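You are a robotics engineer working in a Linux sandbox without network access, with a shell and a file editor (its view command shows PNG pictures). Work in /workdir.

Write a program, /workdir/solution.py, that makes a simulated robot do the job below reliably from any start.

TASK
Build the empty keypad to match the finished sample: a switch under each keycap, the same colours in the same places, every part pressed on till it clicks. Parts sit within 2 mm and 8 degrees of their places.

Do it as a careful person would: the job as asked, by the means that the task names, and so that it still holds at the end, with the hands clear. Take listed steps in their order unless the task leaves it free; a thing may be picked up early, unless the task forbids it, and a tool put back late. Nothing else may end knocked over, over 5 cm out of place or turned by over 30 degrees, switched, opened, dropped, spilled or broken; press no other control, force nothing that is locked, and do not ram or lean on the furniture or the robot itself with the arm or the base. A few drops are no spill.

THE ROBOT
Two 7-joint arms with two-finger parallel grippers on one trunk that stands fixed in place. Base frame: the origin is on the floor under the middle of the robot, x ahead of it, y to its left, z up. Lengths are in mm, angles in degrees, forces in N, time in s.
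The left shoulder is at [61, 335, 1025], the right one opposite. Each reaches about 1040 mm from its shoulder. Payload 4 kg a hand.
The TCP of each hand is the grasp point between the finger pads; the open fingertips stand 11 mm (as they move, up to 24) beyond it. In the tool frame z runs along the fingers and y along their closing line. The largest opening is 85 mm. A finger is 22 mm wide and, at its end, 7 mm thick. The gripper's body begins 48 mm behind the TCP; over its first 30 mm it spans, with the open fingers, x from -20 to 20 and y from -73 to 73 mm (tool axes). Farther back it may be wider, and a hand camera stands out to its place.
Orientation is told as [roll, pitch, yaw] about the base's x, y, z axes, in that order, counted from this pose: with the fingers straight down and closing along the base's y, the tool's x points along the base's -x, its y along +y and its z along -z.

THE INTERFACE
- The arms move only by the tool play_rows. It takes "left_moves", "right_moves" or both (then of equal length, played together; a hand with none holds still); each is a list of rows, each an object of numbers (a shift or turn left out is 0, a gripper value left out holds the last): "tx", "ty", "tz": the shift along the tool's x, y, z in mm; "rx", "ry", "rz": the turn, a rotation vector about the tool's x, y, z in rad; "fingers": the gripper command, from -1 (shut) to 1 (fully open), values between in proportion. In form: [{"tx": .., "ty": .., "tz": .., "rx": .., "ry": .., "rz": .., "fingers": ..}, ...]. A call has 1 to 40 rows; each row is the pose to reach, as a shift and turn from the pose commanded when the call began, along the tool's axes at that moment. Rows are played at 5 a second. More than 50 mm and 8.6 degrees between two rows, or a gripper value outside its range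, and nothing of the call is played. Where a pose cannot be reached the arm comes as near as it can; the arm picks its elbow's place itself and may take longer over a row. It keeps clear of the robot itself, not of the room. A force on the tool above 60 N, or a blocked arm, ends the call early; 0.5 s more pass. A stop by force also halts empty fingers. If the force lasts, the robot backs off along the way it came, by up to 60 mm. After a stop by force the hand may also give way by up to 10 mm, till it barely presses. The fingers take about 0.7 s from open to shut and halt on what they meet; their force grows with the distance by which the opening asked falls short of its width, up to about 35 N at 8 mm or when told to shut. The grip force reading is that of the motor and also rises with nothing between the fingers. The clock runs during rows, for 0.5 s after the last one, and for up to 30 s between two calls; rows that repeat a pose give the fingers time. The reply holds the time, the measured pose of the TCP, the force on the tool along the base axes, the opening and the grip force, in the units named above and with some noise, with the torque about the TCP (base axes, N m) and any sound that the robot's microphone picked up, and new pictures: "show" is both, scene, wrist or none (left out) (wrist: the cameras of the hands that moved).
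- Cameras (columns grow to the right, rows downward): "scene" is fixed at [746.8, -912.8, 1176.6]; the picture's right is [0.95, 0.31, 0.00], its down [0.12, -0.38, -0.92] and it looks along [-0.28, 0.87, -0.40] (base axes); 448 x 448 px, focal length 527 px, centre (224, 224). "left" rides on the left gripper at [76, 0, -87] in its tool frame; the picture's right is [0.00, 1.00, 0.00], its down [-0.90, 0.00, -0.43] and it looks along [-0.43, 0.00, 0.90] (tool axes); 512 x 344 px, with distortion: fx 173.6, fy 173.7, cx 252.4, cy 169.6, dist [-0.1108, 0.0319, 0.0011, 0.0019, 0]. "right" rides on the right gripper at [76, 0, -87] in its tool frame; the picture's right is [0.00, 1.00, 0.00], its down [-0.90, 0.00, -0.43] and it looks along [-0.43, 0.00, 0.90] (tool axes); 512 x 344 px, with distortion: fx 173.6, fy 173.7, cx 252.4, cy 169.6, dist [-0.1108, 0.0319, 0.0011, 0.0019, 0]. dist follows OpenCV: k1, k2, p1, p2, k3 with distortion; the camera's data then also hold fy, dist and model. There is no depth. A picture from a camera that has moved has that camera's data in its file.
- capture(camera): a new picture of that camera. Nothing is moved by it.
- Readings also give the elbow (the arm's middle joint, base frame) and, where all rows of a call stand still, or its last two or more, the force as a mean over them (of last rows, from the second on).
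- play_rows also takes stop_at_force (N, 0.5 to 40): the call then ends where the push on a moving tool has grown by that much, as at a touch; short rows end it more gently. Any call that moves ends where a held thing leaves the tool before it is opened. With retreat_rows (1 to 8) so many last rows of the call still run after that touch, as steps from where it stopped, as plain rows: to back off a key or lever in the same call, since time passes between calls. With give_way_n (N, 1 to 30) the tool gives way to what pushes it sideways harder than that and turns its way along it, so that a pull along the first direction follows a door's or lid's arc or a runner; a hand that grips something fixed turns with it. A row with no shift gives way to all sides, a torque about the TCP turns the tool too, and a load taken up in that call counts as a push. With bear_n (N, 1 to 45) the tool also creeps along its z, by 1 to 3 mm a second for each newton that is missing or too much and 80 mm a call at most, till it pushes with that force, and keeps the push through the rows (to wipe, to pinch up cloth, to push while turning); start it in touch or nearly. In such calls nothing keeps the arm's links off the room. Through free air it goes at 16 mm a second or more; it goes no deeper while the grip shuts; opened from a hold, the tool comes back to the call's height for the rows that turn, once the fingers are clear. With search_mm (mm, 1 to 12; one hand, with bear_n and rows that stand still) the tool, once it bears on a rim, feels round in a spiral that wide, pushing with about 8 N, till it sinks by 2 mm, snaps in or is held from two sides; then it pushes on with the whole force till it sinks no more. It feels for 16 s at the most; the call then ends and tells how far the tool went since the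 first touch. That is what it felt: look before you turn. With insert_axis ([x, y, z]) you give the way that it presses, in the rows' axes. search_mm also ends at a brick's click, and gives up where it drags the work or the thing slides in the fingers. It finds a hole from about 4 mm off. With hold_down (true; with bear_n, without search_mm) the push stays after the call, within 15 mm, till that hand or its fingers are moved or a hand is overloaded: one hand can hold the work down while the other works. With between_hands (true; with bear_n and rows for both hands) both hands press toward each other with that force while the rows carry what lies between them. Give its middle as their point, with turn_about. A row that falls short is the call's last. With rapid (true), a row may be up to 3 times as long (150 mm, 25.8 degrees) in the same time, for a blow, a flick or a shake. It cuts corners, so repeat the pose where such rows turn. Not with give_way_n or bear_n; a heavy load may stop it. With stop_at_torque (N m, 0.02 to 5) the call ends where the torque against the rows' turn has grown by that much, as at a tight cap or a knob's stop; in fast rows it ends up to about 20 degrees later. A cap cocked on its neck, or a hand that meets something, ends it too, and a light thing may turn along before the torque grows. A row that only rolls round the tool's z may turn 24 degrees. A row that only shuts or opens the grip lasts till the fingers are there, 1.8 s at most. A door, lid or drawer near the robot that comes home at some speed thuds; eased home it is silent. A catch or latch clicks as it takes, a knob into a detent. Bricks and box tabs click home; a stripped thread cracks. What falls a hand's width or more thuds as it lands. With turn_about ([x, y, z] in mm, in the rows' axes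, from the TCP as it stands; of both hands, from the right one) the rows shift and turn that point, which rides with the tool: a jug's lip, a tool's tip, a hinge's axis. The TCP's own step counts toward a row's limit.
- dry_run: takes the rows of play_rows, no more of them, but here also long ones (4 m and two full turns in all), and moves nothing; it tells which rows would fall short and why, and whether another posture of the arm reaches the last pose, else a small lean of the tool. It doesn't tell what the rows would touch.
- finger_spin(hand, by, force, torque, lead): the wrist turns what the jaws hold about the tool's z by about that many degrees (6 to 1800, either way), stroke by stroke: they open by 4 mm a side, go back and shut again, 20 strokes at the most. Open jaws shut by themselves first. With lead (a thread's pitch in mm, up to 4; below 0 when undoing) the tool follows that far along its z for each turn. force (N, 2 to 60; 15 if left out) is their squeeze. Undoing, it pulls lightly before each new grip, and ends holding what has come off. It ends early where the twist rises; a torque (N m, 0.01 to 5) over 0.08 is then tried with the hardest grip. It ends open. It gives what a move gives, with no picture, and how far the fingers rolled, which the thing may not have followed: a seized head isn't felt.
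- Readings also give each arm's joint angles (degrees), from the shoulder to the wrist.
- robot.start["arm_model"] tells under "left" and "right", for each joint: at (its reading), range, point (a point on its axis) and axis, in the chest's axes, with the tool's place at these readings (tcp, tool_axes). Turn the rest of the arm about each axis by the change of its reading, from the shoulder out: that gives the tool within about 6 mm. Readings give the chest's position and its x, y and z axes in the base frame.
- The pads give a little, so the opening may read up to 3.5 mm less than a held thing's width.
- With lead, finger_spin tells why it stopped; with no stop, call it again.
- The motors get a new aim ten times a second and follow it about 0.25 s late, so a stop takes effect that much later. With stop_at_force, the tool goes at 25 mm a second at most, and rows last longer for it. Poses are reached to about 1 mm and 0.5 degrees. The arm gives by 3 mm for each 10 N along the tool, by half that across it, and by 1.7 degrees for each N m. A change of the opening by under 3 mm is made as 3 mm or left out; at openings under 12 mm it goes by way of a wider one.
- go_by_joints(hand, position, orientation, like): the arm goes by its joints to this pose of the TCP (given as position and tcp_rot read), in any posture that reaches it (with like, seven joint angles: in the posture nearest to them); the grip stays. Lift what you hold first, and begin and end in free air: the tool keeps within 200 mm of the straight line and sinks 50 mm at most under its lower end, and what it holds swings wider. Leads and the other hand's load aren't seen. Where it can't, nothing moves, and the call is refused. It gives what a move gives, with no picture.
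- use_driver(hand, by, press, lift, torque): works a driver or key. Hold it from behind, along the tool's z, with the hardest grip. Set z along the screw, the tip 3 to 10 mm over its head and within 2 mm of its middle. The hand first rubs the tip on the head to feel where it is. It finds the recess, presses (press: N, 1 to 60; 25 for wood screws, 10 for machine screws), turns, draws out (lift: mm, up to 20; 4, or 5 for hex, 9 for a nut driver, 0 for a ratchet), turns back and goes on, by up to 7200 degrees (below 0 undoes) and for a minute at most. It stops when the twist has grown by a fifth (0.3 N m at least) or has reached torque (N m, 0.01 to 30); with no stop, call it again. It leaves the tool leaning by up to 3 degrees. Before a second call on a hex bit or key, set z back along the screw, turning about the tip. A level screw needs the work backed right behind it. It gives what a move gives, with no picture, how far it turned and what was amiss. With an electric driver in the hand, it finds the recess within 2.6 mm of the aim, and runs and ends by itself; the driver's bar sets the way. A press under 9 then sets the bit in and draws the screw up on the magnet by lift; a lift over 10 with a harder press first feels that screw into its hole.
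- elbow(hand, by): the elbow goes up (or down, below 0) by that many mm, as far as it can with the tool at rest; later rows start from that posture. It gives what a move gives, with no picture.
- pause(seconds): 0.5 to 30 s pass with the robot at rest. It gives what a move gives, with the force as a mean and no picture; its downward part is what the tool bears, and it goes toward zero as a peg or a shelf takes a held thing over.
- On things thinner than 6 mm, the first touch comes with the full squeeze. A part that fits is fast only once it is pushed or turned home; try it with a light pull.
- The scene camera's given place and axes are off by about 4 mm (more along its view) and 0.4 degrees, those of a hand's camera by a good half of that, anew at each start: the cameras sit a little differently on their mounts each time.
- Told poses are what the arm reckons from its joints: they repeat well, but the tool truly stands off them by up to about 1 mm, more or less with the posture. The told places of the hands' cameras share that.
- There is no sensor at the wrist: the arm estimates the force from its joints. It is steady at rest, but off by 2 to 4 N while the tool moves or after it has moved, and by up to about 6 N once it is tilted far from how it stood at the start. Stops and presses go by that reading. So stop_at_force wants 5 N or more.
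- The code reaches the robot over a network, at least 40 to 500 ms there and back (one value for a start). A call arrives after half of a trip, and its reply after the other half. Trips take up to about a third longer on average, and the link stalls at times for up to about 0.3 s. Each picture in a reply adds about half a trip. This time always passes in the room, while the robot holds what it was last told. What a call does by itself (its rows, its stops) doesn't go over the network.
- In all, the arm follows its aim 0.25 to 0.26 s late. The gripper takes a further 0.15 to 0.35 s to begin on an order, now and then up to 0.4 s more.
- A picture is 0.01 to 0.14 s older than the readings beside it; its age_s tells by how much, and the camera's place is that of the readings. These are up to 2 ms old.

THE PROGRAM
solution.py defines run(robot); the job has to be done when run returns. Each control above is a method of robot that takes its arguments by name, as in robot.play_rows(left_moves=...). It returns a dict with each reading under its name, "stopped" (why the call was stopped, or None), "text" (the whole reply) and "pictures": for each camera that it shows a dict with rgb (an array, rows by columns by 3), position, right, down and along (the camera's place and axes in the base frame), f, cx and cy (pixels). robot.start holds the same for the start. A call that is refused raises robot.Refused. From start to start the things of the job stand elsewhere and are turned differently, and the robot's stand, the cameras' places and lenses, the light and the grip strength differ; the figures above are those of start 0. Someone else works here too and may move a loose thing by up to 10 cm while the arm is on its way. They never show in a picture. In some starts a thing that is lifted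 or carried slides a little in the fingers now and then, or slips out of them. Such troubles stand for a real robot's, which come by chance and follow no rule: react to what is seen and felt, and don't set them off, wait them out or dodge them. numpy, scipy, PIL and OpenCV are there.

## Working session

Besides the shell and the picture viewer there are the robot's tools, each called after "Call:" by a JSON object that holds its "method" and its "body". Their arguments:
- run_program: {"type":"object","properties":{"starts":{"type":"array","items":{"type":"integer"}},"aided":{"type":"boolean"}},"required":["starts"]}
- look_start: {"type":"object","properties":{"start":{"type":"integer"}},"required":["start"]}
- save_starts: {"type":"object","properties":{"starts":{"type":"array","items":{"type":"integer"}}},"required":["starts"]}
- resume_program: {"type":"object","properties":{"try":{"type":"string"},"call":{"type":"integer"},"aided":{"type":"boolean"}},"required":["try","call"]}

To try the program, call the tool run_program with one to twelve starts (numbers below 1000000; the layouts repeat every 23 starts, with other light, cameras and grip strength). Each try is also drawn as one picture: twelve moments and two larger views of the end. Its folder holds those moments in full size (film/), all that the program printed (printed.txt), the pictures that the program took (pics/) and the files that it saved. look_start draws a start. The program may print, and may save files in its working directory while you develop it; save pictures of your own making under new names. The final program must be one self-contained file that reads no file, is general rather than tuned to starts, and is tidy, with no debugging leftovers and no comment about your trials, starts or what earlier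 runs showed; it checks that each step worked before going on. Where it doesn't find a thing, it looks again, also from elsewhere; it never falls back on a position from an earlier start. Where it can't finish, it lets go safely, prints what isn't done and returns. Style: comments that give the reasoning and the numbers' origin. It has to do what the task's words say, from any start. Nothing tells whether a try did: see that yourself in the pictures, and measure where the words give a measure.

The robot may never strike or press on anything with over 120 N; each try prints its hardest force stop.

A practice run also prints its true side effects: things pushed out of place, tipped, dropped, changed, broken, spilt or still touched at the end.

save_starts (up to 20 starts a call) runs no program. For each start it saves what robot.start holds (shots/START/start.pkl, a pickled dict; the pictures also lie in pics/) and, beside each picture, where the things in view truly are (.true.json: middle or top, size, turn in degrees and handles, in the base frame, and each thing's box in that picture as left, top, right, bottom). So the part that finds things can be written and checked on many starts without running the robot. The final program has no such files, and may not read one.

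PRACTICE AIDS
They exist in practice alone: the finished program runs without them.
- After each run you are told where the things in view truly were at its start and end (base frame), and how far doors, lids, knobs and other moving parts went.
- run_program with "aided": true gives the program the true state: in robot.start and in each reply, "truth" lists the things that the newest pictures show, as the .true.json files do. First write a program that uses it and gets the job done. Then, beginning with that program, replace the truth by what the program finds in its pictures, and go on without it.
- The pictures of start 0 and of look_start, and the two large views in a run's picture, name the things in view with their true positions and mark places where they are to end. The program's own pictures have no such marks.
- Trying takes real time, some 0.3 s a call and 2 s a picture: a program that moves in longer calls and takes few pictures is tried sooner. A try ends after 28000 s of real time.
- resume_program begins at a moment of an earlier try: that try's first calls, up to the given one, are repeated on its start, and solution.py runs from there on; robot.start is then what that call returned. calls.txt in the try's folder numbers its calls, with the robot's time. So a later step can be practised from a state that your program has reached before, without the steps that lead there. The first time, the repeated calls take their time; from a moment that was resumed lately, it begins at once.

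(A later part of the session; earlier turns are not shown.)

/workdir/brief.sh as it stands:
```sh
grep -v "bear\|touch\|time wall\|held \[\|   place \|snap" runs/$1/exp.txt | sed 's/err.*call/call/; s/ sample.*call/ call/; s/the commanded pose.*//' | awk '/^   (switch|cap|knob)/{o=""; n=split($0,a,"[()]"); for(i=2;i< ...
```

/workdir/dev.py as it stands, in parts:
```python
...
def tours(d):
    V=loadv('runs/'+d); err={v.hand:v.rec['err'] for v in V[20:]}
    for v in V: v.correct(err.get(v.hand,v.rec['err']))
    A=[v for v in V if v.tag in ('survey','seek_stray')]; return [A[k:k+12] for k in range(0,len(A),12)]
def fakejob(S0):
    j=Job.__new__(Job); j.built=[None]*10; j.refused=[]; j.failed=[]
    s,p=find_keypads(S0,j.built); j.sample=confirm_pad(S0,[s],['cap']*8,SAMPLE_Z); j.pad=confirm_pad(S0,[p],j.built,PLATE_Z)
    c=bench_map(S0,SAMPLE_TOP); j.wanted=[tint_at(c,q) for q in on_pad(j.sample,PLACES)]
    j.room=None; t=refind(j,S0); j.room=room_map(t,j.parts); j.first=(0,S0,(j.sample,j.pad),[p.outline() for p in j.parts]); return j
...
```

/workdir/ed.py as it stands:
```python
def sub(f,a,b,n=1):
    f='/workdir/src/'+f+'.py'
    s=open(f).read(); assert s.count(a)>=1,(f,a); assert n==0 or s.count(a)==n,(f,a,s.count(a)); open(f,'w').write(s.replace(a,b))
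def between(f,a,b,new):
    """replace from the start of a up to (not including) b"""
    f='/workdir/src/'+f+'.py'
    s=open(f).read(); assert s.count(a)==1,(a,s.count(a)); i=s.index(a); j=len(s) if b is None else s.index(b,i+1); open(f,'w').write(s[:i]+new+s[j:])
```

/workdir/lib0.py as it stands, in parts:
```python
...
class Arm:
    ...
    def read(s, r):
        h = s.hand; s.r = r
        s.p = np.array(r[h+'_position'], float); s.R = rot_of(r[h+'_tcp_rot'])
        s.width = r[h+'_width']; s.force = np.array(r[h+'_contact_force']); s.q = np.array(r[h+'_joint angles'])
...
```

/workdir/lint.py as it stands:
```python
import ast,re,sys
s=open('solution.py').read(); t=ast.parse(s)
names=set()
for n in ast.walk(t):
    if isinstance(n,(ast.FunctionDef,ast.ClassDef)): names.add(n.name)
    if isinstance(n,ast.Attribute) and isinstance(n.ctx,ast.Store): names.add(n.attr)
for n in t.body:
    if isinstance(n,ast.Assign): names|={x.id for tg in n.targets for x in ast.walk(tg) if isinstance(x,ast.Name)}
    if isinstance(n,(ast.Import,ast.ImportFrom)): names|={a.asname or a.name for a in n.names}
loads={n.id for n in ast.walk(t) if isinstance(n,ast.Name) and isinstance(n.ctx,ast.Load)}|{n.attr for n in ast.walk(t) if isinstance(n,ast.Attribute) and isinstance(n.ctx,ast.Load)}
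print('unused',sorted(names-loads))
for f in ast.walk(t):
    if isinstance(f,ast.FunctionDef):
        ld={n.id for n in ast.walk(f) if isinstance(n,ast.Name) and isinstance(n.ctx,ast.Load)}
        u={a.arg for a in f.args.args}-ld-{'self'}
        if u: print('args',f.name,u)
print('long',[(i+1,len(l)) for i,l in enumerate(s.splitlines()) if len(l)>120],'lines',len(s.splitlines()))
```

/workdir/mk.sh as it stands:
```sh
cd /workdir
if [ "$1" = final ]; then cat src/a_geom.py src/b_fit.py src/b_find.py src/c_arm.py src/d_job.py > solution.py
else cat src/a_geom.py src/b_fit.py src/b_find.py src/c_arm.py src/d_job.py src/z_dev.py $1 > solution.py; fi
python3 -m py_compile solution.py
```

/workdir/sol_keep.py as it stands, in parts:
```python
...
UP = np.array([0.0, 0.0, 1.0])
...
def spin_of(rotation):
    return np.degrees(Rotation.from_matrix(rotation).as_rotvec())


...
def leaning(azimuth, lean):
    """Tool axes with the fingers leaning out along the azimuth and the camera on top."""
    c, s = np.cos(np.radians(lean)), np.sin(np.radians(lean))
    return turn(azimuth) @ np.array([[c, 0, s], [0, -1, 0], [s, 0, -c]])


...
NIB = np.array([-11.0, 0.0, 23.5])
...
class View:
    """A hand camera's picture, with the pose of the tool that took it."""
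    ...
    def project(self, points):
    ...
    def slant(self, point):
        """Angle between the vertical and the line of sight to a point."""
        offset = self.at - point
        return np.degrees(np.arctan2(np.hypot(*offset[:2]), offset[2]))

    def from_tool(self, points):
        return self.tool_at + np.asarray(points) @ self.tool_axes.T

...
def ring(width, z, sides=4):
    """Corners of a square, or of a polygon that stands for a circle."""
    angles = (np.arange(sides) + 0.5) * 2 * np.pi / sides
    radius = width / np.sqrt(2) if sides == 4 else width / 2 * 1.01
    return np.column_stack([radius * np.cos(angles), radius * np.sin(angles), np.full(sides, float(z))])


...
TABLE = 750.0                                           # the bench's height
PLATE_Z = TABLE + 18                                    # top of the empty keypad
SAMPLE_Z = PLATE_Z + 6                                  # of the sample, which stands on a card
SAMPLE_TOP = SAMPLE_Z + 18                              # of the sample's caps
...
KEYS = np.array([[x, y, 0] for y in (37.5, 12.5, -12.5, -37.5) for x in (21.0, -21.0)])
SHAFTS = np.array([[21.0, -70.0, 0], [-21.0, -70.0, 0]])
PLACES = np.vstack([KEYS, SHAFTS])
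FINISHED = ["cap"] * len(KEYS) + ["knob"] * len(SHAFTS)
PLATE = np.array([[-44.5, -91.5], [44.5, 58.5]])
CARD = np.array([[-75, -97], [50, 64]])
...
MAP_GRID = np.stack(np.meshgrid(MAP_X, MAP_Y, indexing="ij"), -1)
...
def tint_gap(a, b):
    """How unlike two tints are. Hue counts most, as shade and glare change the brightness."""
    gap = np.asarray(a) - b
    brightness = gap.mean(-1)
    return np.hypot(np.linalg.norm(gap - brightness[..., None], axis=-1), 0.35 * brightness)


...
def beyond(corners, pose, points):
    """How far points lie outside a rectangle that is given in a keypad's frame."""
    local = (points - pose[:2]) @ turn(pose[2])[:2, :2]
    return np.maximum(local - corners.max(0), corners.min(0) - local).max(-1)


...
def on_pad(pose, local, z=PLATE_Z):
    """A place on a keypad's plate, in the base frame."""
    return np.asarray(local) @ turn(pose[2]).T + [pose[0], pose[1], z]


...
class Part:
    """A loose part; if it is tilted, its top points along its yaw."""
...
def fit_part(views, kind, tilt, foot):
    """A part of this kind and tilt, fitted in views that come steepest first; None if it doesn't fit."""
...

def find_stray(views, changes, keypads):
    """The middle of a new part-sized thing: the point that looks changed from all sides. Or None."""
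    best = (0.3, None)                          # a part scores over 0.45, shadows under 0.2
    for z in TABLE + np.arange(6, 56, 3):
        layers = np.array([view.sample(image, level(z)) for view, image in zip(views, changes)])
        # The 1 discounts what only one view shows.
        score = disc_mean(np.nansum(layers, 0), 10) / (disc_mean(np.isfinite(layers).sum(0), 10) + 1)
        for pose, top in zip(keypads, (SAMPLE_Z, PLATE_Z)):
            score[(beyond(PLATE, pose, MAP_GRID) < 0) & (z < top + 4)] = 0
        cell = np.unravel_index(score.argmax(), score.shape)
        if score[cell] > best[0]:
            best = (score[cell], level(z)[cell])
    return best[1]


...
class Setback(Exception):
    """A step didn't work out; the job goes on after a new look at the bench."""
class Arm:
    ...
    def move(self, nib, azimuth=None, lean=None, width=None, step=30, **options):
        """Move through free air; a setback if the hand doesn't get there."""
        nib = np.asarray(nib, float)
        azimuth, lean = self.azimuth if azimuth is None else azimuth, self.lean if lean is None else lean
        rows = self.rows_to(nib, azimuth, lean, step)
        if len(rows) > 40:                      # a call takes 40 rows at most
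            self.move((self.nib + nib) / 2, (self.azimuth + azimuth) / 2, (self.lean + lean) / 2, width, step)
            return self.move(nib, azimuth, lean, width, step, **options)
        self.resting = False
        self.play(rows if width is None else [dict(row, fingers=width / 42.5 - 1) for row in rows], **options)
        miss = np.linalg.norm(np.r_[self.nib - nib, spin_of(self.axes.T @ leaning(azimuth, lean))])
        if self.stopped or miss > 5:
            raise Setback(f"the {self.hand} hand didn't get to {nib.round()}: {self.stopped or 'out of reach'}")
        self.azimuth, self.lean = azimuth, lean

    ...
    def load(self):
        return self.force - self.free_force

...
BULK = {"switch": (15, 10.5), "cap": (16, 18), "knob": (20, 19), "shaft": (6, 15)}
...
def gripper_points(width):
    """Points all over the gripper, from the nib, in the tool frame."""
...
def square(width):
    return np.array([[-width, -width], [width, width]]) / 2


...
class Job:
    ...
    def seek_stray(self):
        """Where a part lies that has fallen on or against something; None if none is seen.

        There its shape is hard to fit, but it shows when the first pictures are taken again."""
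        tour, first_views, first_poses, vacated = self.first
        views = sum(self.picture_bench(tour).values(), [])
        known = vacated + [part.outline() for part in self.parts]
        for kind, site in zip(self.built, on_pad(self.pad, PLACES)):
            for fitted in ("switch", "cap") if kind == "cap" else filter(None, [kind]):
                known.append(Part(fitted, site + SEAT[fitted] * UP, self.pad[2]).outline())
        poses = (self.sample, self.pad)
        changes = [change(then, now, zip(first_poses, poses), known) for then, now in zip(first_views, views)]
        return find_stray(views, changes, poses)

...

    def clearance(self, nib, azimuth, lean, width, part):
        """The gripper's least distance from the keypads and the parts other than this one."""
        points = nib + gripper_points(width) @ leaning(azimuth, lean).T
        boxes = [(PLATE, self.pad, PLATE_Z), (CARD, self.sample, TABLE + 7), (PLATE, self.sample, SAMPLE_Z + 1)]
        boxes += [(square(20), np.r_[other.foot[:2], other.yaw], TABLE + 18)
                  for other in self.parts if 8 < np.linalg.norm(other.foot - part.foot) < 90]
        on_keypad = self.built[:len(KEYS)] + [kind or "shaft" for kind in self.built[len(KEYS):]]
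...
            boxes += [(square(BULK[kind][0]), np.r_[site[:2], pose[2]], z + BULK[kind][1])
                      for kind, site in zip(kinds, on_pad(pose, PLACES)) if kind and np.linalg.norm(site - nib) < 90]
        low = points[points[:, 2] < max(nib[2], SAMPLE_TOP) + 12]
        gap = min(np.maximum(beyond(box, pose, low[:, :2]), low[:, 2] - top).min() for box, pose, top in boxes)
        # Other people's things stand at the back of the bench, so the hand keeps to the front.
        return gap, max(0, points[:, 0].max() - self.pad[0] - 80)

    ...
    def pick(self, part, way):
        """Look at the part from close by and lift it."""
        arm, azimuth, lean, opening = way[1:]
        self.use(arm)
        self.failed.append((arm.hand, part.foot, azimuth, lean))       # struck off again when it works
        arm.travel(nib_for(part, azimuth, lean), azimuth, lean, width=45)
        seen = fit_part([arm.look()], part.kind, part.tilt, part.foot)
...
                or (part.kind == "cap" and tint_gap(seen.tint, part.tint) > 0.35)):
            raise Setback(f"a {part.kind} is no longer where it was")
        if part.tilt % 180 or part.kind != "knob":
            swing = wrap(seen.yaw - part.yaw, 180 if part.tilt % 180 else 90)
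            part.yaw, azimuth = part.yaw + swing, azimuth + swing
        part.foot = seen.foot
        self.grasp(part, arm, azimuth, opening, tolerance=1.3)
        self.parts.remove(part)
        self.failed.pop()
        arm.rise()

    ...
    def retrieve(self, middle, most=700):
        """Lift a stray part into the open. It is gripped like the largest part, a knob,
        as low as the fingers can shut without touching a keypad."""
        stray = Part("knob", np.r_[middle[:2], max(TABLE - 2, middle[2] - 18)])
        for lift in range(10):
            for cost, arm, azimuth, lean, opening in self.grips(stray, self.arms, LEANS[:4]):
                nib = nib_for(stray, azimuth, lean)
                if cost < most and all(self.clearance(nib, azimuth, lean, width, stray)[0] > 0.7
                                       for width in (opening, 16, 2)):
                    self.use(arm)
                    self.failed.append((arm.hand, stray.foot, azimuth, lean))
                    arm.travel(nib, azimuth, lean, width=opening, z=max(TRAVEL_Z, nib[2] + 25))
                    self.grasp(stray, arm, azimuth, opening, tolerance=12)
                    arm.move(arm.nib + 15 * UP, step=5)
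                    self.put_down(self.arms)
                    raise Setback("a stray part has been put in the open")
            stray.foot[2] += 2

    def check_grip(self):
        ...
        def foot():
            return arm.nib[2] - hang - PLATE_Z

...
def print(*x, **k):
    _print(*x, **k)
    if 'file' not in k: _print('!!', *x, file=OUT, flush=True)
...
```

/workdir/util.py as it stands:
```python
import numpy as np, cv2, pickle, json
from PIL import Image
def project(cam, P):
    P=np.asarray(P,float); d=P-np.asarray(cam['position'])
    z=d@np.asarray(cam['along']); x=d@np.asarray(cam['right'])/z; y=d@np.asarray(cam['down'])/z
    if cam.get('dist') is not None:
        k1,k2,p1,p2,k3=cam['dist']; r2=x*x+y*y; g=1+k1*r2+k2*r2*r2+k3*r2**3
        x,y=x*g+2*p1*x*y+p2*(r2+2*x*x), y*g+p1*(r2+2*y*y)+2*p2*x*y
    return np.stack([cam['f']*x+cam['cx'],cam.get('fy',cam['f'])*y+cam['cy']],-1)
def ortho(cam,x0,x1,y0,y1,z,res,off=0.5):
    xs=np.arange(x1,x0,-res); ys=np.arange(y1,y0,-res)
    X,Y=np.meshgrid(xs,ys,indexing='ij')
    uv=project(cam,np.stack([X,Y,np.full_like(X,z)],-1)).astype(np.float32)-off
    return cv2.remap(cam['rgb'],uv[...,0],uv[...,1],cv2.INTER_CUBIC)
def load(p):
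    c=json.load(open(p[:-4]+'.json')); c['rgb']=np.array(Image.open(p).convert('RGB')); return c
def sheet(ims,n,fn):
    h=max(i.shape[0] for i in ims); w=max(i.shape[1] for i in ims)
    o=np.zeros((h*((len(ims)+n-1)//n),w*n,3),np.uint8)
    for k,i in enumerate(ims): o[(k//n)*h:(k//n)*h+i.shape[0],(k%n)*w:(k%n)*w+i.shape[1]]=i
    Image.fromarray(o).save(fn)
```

```bash
cd /workdir && cat > e1.py <<'E'
from ed import *
sub('c_arm','''        miss = np.linalg.norm(np.r_[self.nib - nib, spin_of(self.axes.T @ leaning(azimuth, lean))])
        if self.stopped or miss > 5:
''','''        askew = np.linalg.norm(spin_of(self.axes.T @ leaning(azimuth, lean)))
        if self.stopped or np.linalg.norm(self.nib - nib) > 9 or askew > 4:     # long moves end up to 6 mm off
''')
F='d_job'
between(F,'    def clearance(','        low = points[','''    def keypad_boxes(self):
        """The keypads and all that stands on them, as boxes: (corners, pose, height of the top)."""
        boxes = [(PLATE, self.pad, PLATE_Z), (CARD, self.sample, TABLE + 7), (PLATE, self.sample, SAMPLE_Z + 1)]
        on_keypad = self.built[:len(KEYS)] + [kind or "shaft" for kind in self.built[len(KEYS):]]
        for pose, z, kinds in ((self.pad, PLATE_Z, on_keypad), (self.sample, SAMPLE_Z + 1, FINISHED)):
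            boxes += [(square(BULK[kind][0]), np.r_[site[:2], pose[2]], z + BULK[kind][1])
                      for kind, site in zip(kinds, on_pad(pose, PLACES)) if kind]
        return boxes

    def clearance(self, nib, azimuth, lean, width, part):
        """The gripper's least distance from the keypads and the parts other than this one."""
        points = nib + gripper_points(width) @ leaning(azimuth, lean).T
        boxes = [(square(20), np.r_[other.foot[:2], other.yaw], TABLE + 18)
                 for other in self.parts if np.linalg.norm(other.foot - part.foot) > 8] + self.keypad_boxes()
''')
sub(F,'''        gap = min(np.maximum(beyond(box, pose, low[:, :2]), low[:, 2] - top).min() for box, pose, top in boxes)
''','''        gap = min((np.maximum(beyond(box, pose, low[:, :2]), low[:, 2] - top).min()
                   for box, pose, top in boxes if beyond(box, pose, nib[:2]) < 80), default=80)
''')
sub(F,'return find_stray(views, changes, poses)','return find_stray(views, changes, self.keypad_boxes())')
F='b_find'
sub(F,'def find_stray(views, changes, keypads):','def find_stray(views, changes, boxes):')
sub(F,'''        for pose, top in zip(keypads, (SAMPLE_Z, PLATE_Z)):
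            score[(beyond(PLATE, pose, MAP_GRID) < 0) & (z < top + 4)] = 0
''','''        score[z < lowest] = 0
''')
sub(F,'''    for z in TABLE + np.arange(6, 56, 3):
''','''    # A part's middle is at least 5.5 mm from what it lies on or against.
    lowest = np.max([(beyond(box, pose, MAP_GRID) < 5.5) * (top + 4) for box, pose, top in boxes], 0)
    for z in TABLE + np.arange(6, 56, 3):
''')
E
python3 e1.py; cat > t6.py <<'E'
from dev import *
for run in sys.argv[1:]:
    T=tours(run); j=fakejob(T[0]); lines=[l.split()[1:4] for l in open('runs/%s/exp.txt'%run).read().replace('[',' ').replace(']',' ').splitlines() if l.startswith('STRAY')]
    k=0
    for S in T:
        if S[0].tag!='seek_stray': continue
        r=S[-1].rec; j.built=r['built']; j.pad=r['pad']; j.sample=r['sample']; j.parts=[]
        for d in r['parts']:
            p=Part('cap',0); p.__dict__.update(d); j.parts.append(p)
        j.picture_bench=lambda t:{'a':S}
        m=j.seek_stray(); old=lines[k]; k+=1
        if m is None: print(run,old,None); continue
        print(run,old,m,flush=True)
        if k>=5: break
    del T
E
export OMP_NUM_THREADS=1; (timeout 500 python3 t6.py 021_start27 021_start28 020_start24 > o1.txt 2>&1 & timeout 500 python3 t6.py 021_start25 021_start29 020_start33 >o2.txt 2>&1; wait); cat o1.txt o2.txt
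```

```text
021_start27 ['742.5', '25.', '777.'] [742.5  25.  777. ]
021_start27 ['690.', '50.5', '774.'] [690.   50.5 774. ]
021_start27 ['705.', '40.', '774.'] [702.  43. 774.]
021_start27 ['705.', '40.', '774.'] [702.   41.5 774. ]
021_start27 ['705.', '40.', '774.'] [702.   41.5 774. ]
021_start28 ['705.', '38.5', '774.'] [705.   38.5 774. ]
021_start28 ['705.', '65.5', '774.'] [705.   65.5 774. ]
021_start28 ['679.5', '83.5', '792.'] [679.5  83.5 792. ]
020_start24 ['694.5', '-72.5', '774.'] [694.5 -72.5 774. ]
020_start24 ['702.', '-63.5', '774.'] [702.  -63.5 774. ]
020_start24 ['720.', '-257.', '798.'] [ 720. -257.  798.]
021_start25 ['733.5', '-137.', '774.'] [ 733.5 -137.   774. ]
021_start25 ['735.', '-86.', '774.'] None
021_start25 ['744.', '-99.5', '774.'] [744.  -99.5 774. ]
021_start25 ['742.5', '-101.', '780.'] [ 742.5 -101.   780. ]
021_start29 ['730.5', '-251.', '801.'] [ 730.5 -251.   801. ]
021_start29 ['754.5', '-198.5', '789.'] [ 751.5 -201.5  795. ]
020_start33 ['696.', '7.', '774.'] [696.   7. 774.]
020_start33 ['676.5', '7.', '786.'] [676.5   7.  786. ]
020_start33 ['694.5', '-275.', '795.'] [ 694.5 -275.   795. ]
020_start33 ['610.5', '-119.', '756.'] [ 610.5 -119.   756. ]
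```

```bash
cd /workdir && cat > e1.py <<'E'
from ed import *
F='b_find'
sub(F,'def find_stray(views, changes, boxes):','def find_stray(views, changes, keypads):')
sub(F,'''        score[z < lowest] = 0
''','''        for pose, top in zip(keypads, (SAMPLE_Z, PLATE_Z)):
            score[(beyond(PLATE, pose, MAP_GRID) < 0) & (z < top + 4)] = 0
''')
between(F,"    # A part's middle is at least 5.5","    for z in TABLE + np.arange(6, 56, 3)","")
F='d_job'
sub(F,'return find_stray(views, changes, self.keypad_boxes())','return find_stray(views, changes, poses)')
sub(F,'''        stray = Part("knob", np.r_[middle[:2], max(TABLE - 2, middle[2] - 18)])
        for lift in range(10):
''','''        lifts = np.r_[middle[:2], max(TABLE - 2, middle[2] - 18)] + np.outer(range(0, 20, 2), UP)
        aside = [foot + offset for foot in lifts for offset in ring(14, 0, 6)]      # its place may be 7 mm out
        for foot in [*lifts, *aside]:
            stray = Part("knob", foot)
''')
sub(F,'''            stray.foot[2] += 2
''','')
E
python3 e1.py; cat > t7.py <<'E'
from dev import *
T=tours('021_start27'); j=fakejob(T[0])
class A(Arm):
    def __init__(s,hand):
        s.hand=hand; s.side=1 if hand=='left' else -1
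        st=pickle.load(open(glob.glob('shots/*/start.pkl')[0],'rb')); model=st['arm_model'][hand]; joints=np.array(model['point'])
        s.shoulder=np.array(st['chest position'])+[*joints[0,:2],joints[1,2]]; s.hand_length=np.linalg.norm(joints[5]-model['tcp'])
    def travel(s,nib,az,lean,**k): raise Setback(str((s.hand,nib,az,lean,k)))
    def rest(s): pass
j.arms=[A('left'),A('right')]; j.parts=[]; j.pad=np.array([696.5,105.9,0])
for b in (['switch']*8+['knob',None],['cap']*8+['knob',None]):
    j.built=b; j.failed=[]; t=time.time()
    try: print(j.retrieve(np.array([705,40,774.])))
    except Setback as e: print(e, j.failed)
    print(time.time()-t)
E
OMP_NUM_THREADS=1 timeout 400 python3 t7.py; sh brief.sh 021_start28 | grep -B4 -A2 "no way" | cut -c1-150; sh brief.sh 021_start25 | grep -B3 -A1 "no way\|no longer" | cut -c1-150
```

```text
('left', array([698.88,  43.53, 773.  ]), np.float64(0.0), 60, {'width': 32.8, 'z': 812.0}) [('left', array([698.88,  43.53, 768.  ]), np.float64(0.0), 60)]
11.727515459060669
('left', array([698.88,  43.53, 775.  ]), np.float64(-15.0), 60, {'width': 32.8, 'z': 812.0}) [('left', array([698.88,  43.53, 770.  ]), np.float64(-15.0), 60)]
12.794320583343506
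survey 8 pad [697.02  56.72  -1.2 ] call 814 |s 0 |c 6 |k 0
DROP cap [721.45  46.62 812.  ] lean 60 call 908
survey 9 pad [696.31  56.03  -0.84] call 937 |s 0 |c 2 (754,219 t180 0.09) |k 0
pick cap [754.38 218.79] 2 t180 right cost 6 az 2 lean 60 open 30 call 961 pic 228
!! Setback: it found no way there; nothing moved
!! Setback: it found no way there; nothing moved
   REPOSE right [599.51 138.55 890.  ] -90 -30 [53.2, 61.1, 63.0, 63.8, -82.3, 83.3, -85.1]
   put down [600. 136. 750.] yaw 90 tilt 104
   put down [660. -68. 750.] yaw 60 tilt 0
survey 9 pad [748.19 -97.12  -0.19] call 663 |s 0 |c 8 |k 1 (657,-74 0.31)
pick cap [ 591.34 -131.12] 79 t0 right cost 3 az 79 lean 45 open 30 call 688 pic 190
!! Setback: a cap is no longer where it was
survey 10 pad [747.96 -97.1   -0.53] call 718 |s 0 |c 8 |k 0
--
   put down [660. -68. 750.] yaw -60 tilt 0
survey 12 pad [747.78 -97.65  -0.41] call 869 |s 0 |c 6 (662,-69 t104 0.08) |k 0
pick cap [ 595.37 -255.27] 13 t0 right cost 5 az 103 lean 45 open 30 call 916 pic 252
!! Setback: a cap is no longer where it was
survey 13 pad [747.55 -98.19  -0.3 ] call 946 |s 0 |c 4 (662,-69 t104 0.07) |k 0
--
   put down [ 660. -116.  750.] yaw -60 tilt 0
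survey 15 pad [747.62 -98.83  -0.  ] call 1089 |s 0 |c 2 (662,-69 t104 0.07) (662,-119 t104 0.09) |k 0
pick cap [ 661.98 -118.52] 118 t104 left cost 12 az -62 lean 45 open 30 call 1089 pic 308
!! Setback: it found no way there; nothing moved
!! Setback: it found no way there; nothing moved
   REPOSE left [ 620.   -120.66  890.  ] 90 -30 [39.7, 53.8, 32.2, 60.4, -58.6, 69.5, -89.9]
   put down [ 624. -116.  750.] yaw 270 tilt 0
survey 17 pad [747.66 -99.01  -0.19] call 1134 |s 0 |c 2 (662,-70 t104 0.09) |k 0
pick cap [ 624.63 -115.06] -1 t0 right cost 4 az 89 lean 45 open 30 call 1134 pic 321
!! Setback: a cap is no longer where it was
survey 18 pad [747.64 -98.93   0.  ] call 1164 |s 0 |c 2 (662,-69 t104 0.08) |k 0
--
   put down [648. -80. 750.] yaw 60 tilt 0
survey 19 pad [747.64 -99.02   0.02] call 1226 |s 0 |c 1 |k 0
pick cap [647.72 -82.33] 60 t0 right cost 1 az 60 lean 45 open 30 call 1226 pic 350
!! Setback: a cap is no longer where it was
survey 20 pad [747.65 -99.03  -0.17] call 1256 |s 0 |c 1 |k 0
```

```bash
cd /workdir && grep -A6 "no longer" runs/021_start25/exp.txt | grep "cap\|no longer" | cut -c1-150; cat > t8.py <<'E'
from dev import *
L=pickle.load(open('runs/021_start25/log.pkl','rb'))
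for k,f,yaw in ((190,(591.34,-131.12),79),(252,(595.37,-255.27),13),(321,(624.63,-115.06),-1),(350,(647.72,-82.33),60)):
    c=L[k]; v=View(c['pic'],c['at'],c['axes'],c['width'],np.array(c['err'])); p=fit_part([v],'cap',0,np.array([*f,750.]))
    print(k,c['tag'],p and (p.foot,p.misfit,p.tint))
E
OMP_NUM_THREADS=1 timeout 400 python3 t8.py
```

```text
!! Setback: a cap is no longer where it was
   cap (783,-272 0.05) (655,-114 0.07) (589,-301 0.07) (591,-131 0.08) (595,-255 0.09) (682,1 0.11) (779,15 0.11) (566,-460 0.14)
pick cap [ 591.4  -131.14] -10 t0 right cost 6 az -10 lean 45 open 30 call 718 pic 203
!! Setback: a cap is no longer where it was
   cap (662,-69 t104 0.07) (595,-255 0.09) (779,15 0.10) (682,1 0.11)
pick cap [681.78   0.74] 74 t0 right cost 3 az 74 lean 45 open 30 call 946 pic 265
!! Setback: a cap is no longer where it was
   cap (624,-115 0.08) (662,-69 t104 0.08)
pick cap [ 624.1  -115.19] -1 t0 right cost 5 az -1 lean 45 open 30 call 1164 pic 334
!! Setback: a cap is no longer where it was
   cap (648,-83 0.09)
pick cap [648.12 -82.52] 60 t0 right cost 8 az -30 lean 45 open 30 call 1256 pic 363
190 pick (array([ 591.36, -129.79,  750.  ]), np.float64(0.1434679589646119), array([-1.53, -0.87, -1.08]))
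252 pick (array([ 595.49, -254.07,  750.  ]), np.float64(0.08212290716964181), array([-0.39, -0.82, -1.05]))
321 pick (array([ 623.8 , -114.01,  750.  ]), np.float64(0.0687607595698581), array([-0.23, -0.72, -1.14]))
350 pick (array([647.31, -81.69, 750.  ]), np.float64(0.10878076286491167), array([-0.89, -1.64, -1.39]))
```

```bash
cd /workdir && cat > t8.py <<'E'
from dev import *
for run in sys.argv[1:]:
    L=pickle.load(open('runs/%s/log.pkl'%run,'rb')); err={c['hand']:c['err'] for c in L[20:]}
    mk=lambda c:View(c['pic'],c['at'],c['axes'],c['width'],np.array(err[c['hand']]))
    S=[mk(c) for c in L[:12]]; j=fakejob(S); caps=[p for p in j.parts if p.kind=='cap']
    G=np.array([[tint_gap(p.tint,w) for w in j.wanted[:8]] for p in caps]); a=[p.places[0] for p in caps]
    base=sum(G[i,k] for i,k in enumerate(a)); m=[]
    for i,k in enumerate(a):
        H=G.copy(); H[i,k]=9; r,c=linear_sum_assignment(H); m.append(H[r,c].sum()-base)
    kn=[p for p in j.parts if p.kind=='knob']; K=np.array([[tint_gap(p.tint,j.wanted[q.places[0]]) for q in kn] for p in kn])
    gaps=[]
    for c in L:
        if c['tag']=='pick':
            v=mk(c); nib=v.from_tool(NIB)
            for p in caps:
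                if np.linalg.norm(p.foot[:2]-nib[:2])<4:
                    s=fit_part([v],'cap',0,p.foot)
                    if s: gaps.append(tint_gap(s.tint,p.tint))
    print(run,'max gap %.2f margin %.2f'%(max(G[i,k] for i,k in enumerate(a)),min(m)),'knobs',K.ravel().round(2),'close',np.sort(gaps)[-4:].round(2),flush=True)
E
export OMP_NUM_THREADS=1; (timeout 550 python3 t8.py 021_start25 021_start27 021_start28 021_start29 020_start24 020_start33 018_start23 018_start26 > o1.txt 2>&1 &  timeout 550 python3 t8.py $(ls runs | grep 017) > o2.txt 2>&1; wait); cat o1.txt o2.txt
```

```text
021_start25 max gap 0.34 margin 0.20 knobs [0.23 0.83 0.89 0.04] close [0.26 0.35 0.36 0.37]
021_start27 max gap 0.21 margin 0.37 knobs [0.02 0.91 0.86 0.07] close [0.14 0.16 0.23 0.29]
021_start28 max gap 0.20 margin 0.33 knobs [0.06 1.02 0.84 0.12] close [0.18 0.18 0.23 0.31]
021_start29 max gap 0.18 margin 0.36 knobs [0.12 0.9  0.93 0.09] close [0.19 0.19 0.2  0.21]
020_start24 max gap 0.19 margin 0.32 knobs [0.07 0.93 0.83 0.16] close [0.22 0.29 0.3  0.31]
020_start33 max gap 0.20 margin 0.54 knobs [0.11 0.66 0.78 0.27] close [0.15 0.15 0.15 0.28]
018_start23 max gap 0.19 margin 0.31 knobs [0.35 0.81 0.47 0.08] close [0.2  0.21 0.23 0.3 ]
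018_start26 max gap 0.18 margin 0.28 knobs [0.05 0.92 0.84 0.05] close [0.18 0.19 0.22 0.27]
017_start1 max gap 0.21 margin 0.27 knobs [0.01 0.89 0.69 0.24] close [0.22 0.23 0.25 0.43]
017_start10 max gap 0.17 margin 0.52 knobs [0.1  0.72 0.78 0.24] close [0.16 0.17 0.2  0.2 ]
017_start11 max gap 0.13 margin 0.37 knobs [0.05 0.87 0.87 0.11] close [0.12 0.12 0.13 0.16]
017_start5 max gap 0.18 margin 0.38 knobs [0.06 0.83 0.85 0.02] close [0.1  0.11 0.2  0.26]
017_start6 max gap 0.24 margin 0.28 knobs [0.1  0.89 0.91 0.08] close [0.21 0.22 0.23 0.25]
017_start7 max gap 0.23 margin 0.34 knobs [0.07 0.95 0.97 0.06] close [0.3  0.33 0.34 0.35]
017_start8 max gap 0.25 margin 0.45 knobs [0.08 0.94 0.75 0.2 ] close [0.14 0.15 0.17 0.23]
Traceback (most recent call last):
  File "/workdir/t8.py", line 5, in <module>
    S=[mk(c) for c in L[:12]]; j=fakejob(S); caps=[p for p in j.parts if p.kind=='cap']
       ~~^^^
  File "/workdir/t8.py", line 4, in <lambda>
    mk=lambda c:View(c['pic'],c['at'],c['axes'],c['width'],np.array(err[c['hand']]))
                                                                    ~~~^^^^^^^^^^^
KeyError: 'right'
```

```bash
cd /workdir && cat > e1.py <<'E'
from ed import *
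sub('d_job','''        if (seen is None or seen.misfit > max(part.misfit + 0.15, 0.38)
                or (part.kind == "cap" and tint_gap(seen.tint, part.tint) > 0.35)):
''','''        # Glare and the other hand's camera make one cap's tint differ by up to 0.45.
        if (seen is None or seen.misfit > max(part.misfit + 0.15, 0.38)
                or (part.kind == "cap" and tint_gap(seen.tint, part.tint) > 0.6)):
''')
E
python3 e1.py; sh mk.sh final; python3 lint.py; cp -r src src_v4; grep -n "development\|truth\|open(" solution.py
```

```text
unused ['__init__', 'run']
long [] lines 1367
```

Call:
{"method": "run_program", "body": {"starts": [48,49]}}

```text
start 48: the program ran to its end; ended at 866 s after 603 calls; force stops 0; side effects: none; picture: runs/024_start48/film.png
truly, at the start (base frame, mm): key switch middle [737.0, 200.0, 758.0], turned 113.0 degrees; key switch middle [588.0, -67.0, 758.0], turned 1.0 degrees; key switch middle [595.0, 178.0, 758.0], turned -152.0 degrees; key switch middle [630.0, -56.0, 758.0], turned -67.0 degrees; key switch middle [613.0, 47.0, 758.0], turned 90.0 degrees; key switch middle [784.0, 260.0, 758.0], turned -172.0 degrees; key switch middle [740.0, 150.0, 758.0], turned -61.0 degrees; key switch middle [780.0, 77.0, 758.0], turned 33.0 degrees; green keycap middle [592.0, -130.0, 756.0], turned -101.0 degrees; white keycap middle [567.0, -459.0, 756.0], turned 129.0 degrees; red keycap middle [590.0, -300.0, 756.0], turned -171.0 degrees; blue keycap middle [783.0, -270.0, 756.0], turned -34.0 degrees; orange keycap middle [596.0, -255.0, 756.0], turned -167.0 degrees; purple keycap middle [659.0, -117.0, 756.0], turned -38.0 degrees; yellow keycap middle [682.0, 2.0, 756.0], turned -15.0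 degrees; black keycap middle [779.0, 16.0, 756.0], turned 0.0 degrees
truly, at the end (base frame, mm): key switch middle [729.0, -57.0, 771.0], turned 178.0 degrees; key switch middle [728.0, -82.0, 771.0], turned -2.0 degrees; key switch middle [770.0, -108.0, 771.0], turned -92.0 degrees; key switch middle [728.0, -107.0, 771.0], turned 89.0 degrees; key switch middle [727.0, -132.0, 771.0], turned 89.0 degrees; key switch middle [769.0, -133.0, 771.0], turned -1.0 degrees; green keycap middle [771.0, -58.0, 780.0], turned -92.0 degrees; white keycap middle [770.0, -83.0, 780.0], turned 180.0 degrees; red keycap middle [770.0, -108.0, 780.0], turned 179.0 degrees; blue keycap middle [769.0, -133.0, 780.0], turned 88.0 degrees; orange keycap middle [729.0, -57.0, 780.0], turned 178.0 degrees; purple keycap middle [728.0, -82.0, 780.0], turned -1.0 degrees; yellow keycap middle [728.0, -107.0, 780.0], turned 88.0 degrees; black keycap middle [727.0, -132.0, 780.0], turned 88.0 degrees; gold knob middle [768.0, -166.0, 779.0], turned -159.0 degrees; silver knob middle [726.0, -165.0, 779.0], turned 41.0 degrees
Done: every part clicked into its place.

start 49: the program ran to its end; ended at 861 s after 580 calls; force stops 0; side effects: none; picture: runs/024_start49/film.png
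truly, at the start (base frame, mm): key switch middle [691.0, 147.0, 758.0], turned 114.0 degrees; key switch middle [794.0, 146.0, 758.0], turned -43.0 degrees; key switch middle [625.0, 220.0, 758.0], turned -61.0 degrees; key switch middle [732.0, 394.0, 758.0], turned -75.0 degrees; key switch middle [639.0, 158.0, 758.0], turned -69.0 degrees; key switch middle [641.0, 289.0, 758.0], turned -147.0 degrees; key switch middle [724.0, 196.0, 758.0], turned -159.0 degrees; key switch middle [650.0, 324.0, 758.0], turned 80.0 degrees; green keycap middle [667.0, -9.0, 756.0], turned -120.0 degrees; white keycap middle [643.0, 58.0, 756.0], turned 30.0 degrees; red keycap middle [632.0, -267.0, 756.0], turned -136.0 degrees; blue keycap middle [664.0, -121.0, 756.0], turned -167.0 degrees; orange keycap middle [581.0, -259.0, 756.0], turned -108.0 degrees; purple keycap middle [738.0, -124.0, 756.0], turned 140.0 degrees; yellow keycap middle [581.0, -125.0, 756.0], turned -46.0 degrees; black keycap middle [610.0, -191.0, 756.0], turned -101.0 degrees
truly, at the end (base frame, mm): key switch middle [730.0, 45.0, 771.0], turned -91.0 degrees; key switch middle [772.0, 45.0, 771.0], turned -91.0 degrees; key switch middle [771.0, 20.0, 771.0], turned -91.0 degrees; key switch middle [728.0, -30.0, 771.0], turned -1.0 degrees; key switch middle [729.0, 20.0, 771.0], turned 178.0 degrees; green keycap middle [772.0, 45.0, 780.0], turned -90.0 degrees; white keycap middle [771.0, 20.0, 780.0], turned 89.0 degrees; red keycap middle [771.0, -5.0, 780.0], turned -91.0 degrees; blue keycap middle [770.0, -30.0, 780.0], turned -91.0 degrees; orange keycap middle [730.0, 45.0, 780.0], turned -91.0 degrees; purple keycap middle [729.0, 20.0, 780.0], turned 180.0 degrees; yellow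 keycap middle [729.0, -5.0, 780.0], turned 0.0 degrees; black keycap middle [728.0, -30.0, 780.0], turned -91.0 degrees; gold knob middle [770.0, -63.0, 779.0], turned 134.0 degrees; silver knob middle [728.0, -63.0, 779.0], turned -33.0 degrees; sample keypad middle [731.0, -247.0, 771.0], turned -83.0 degrees
Done: every part clicked into its place.
```

View /workdir/runs/024_start48/film.png

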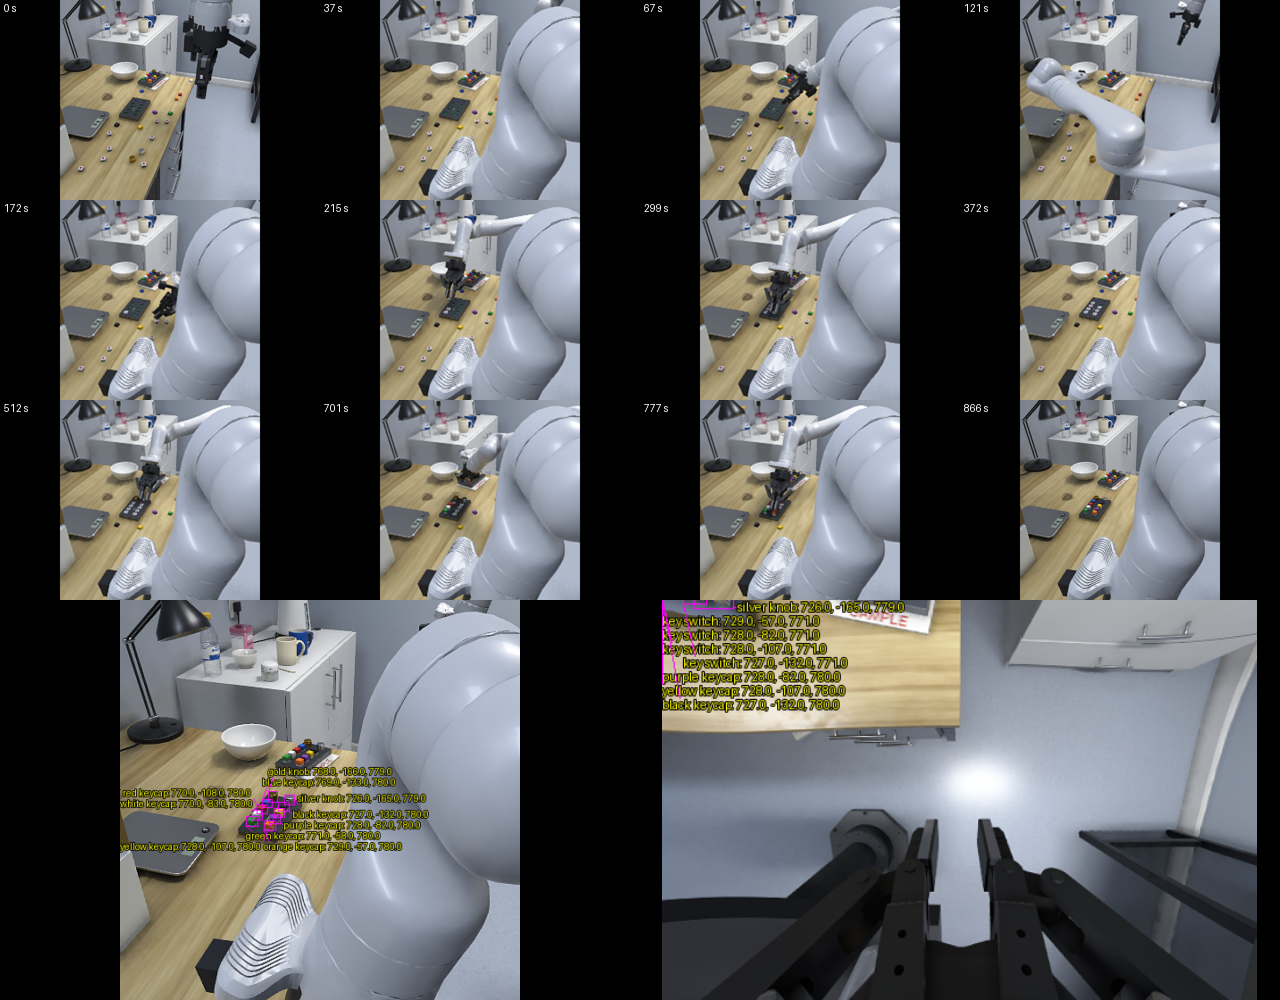

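```bash
cd /workdir && cat > t9.py <<'E'
from dev import *
ims=[]
for run in ('021_start29','021_start28','017_start7'):
    L=pickle.load(open('runs/%s/log.pkl'%run,'rb')); err={c['hand']:c['err'] for c in L[20:]}
    mk=lambda c:View(c['pic'],c['at'],c['axes'],c['width'],np.array(err[c['hand']]))
    s=L[20]['sample']; row=[]
    def crop(v,p):
        c=v.project(p).round().astype(int); return cv2.resize(np.uint8(np.pad(v.rgb,((22,22),(22,22),(0,0)))[c[1]:c[1]+44,c[0]:c[0]+44]),None,fx=5,fy=5,interpolation=cv2.INTER_CUBIC)
    for p in on_pad(s,SHAFTS,SAMPLE_TOP):
        v=min((mk(c) for c in L[:18]),key=lambda v:v.slant(p)); row.append(crop(v,p))
    for c in [c for c in L if c['tag']=='sight_held' and c['held']=='knob'][-2:]:
        v=mk(c); row.append(crop(v,v.from_tool(NIB)+10*UP))
    ims.append(np.hstack(row))
cv2.imwrite('v/a2.png',np.vstack(ims)[...,::-1])
E
OMP_NUM_THREADS=1 timeout 300 python3 t9.py
```

```text
(no output)
```

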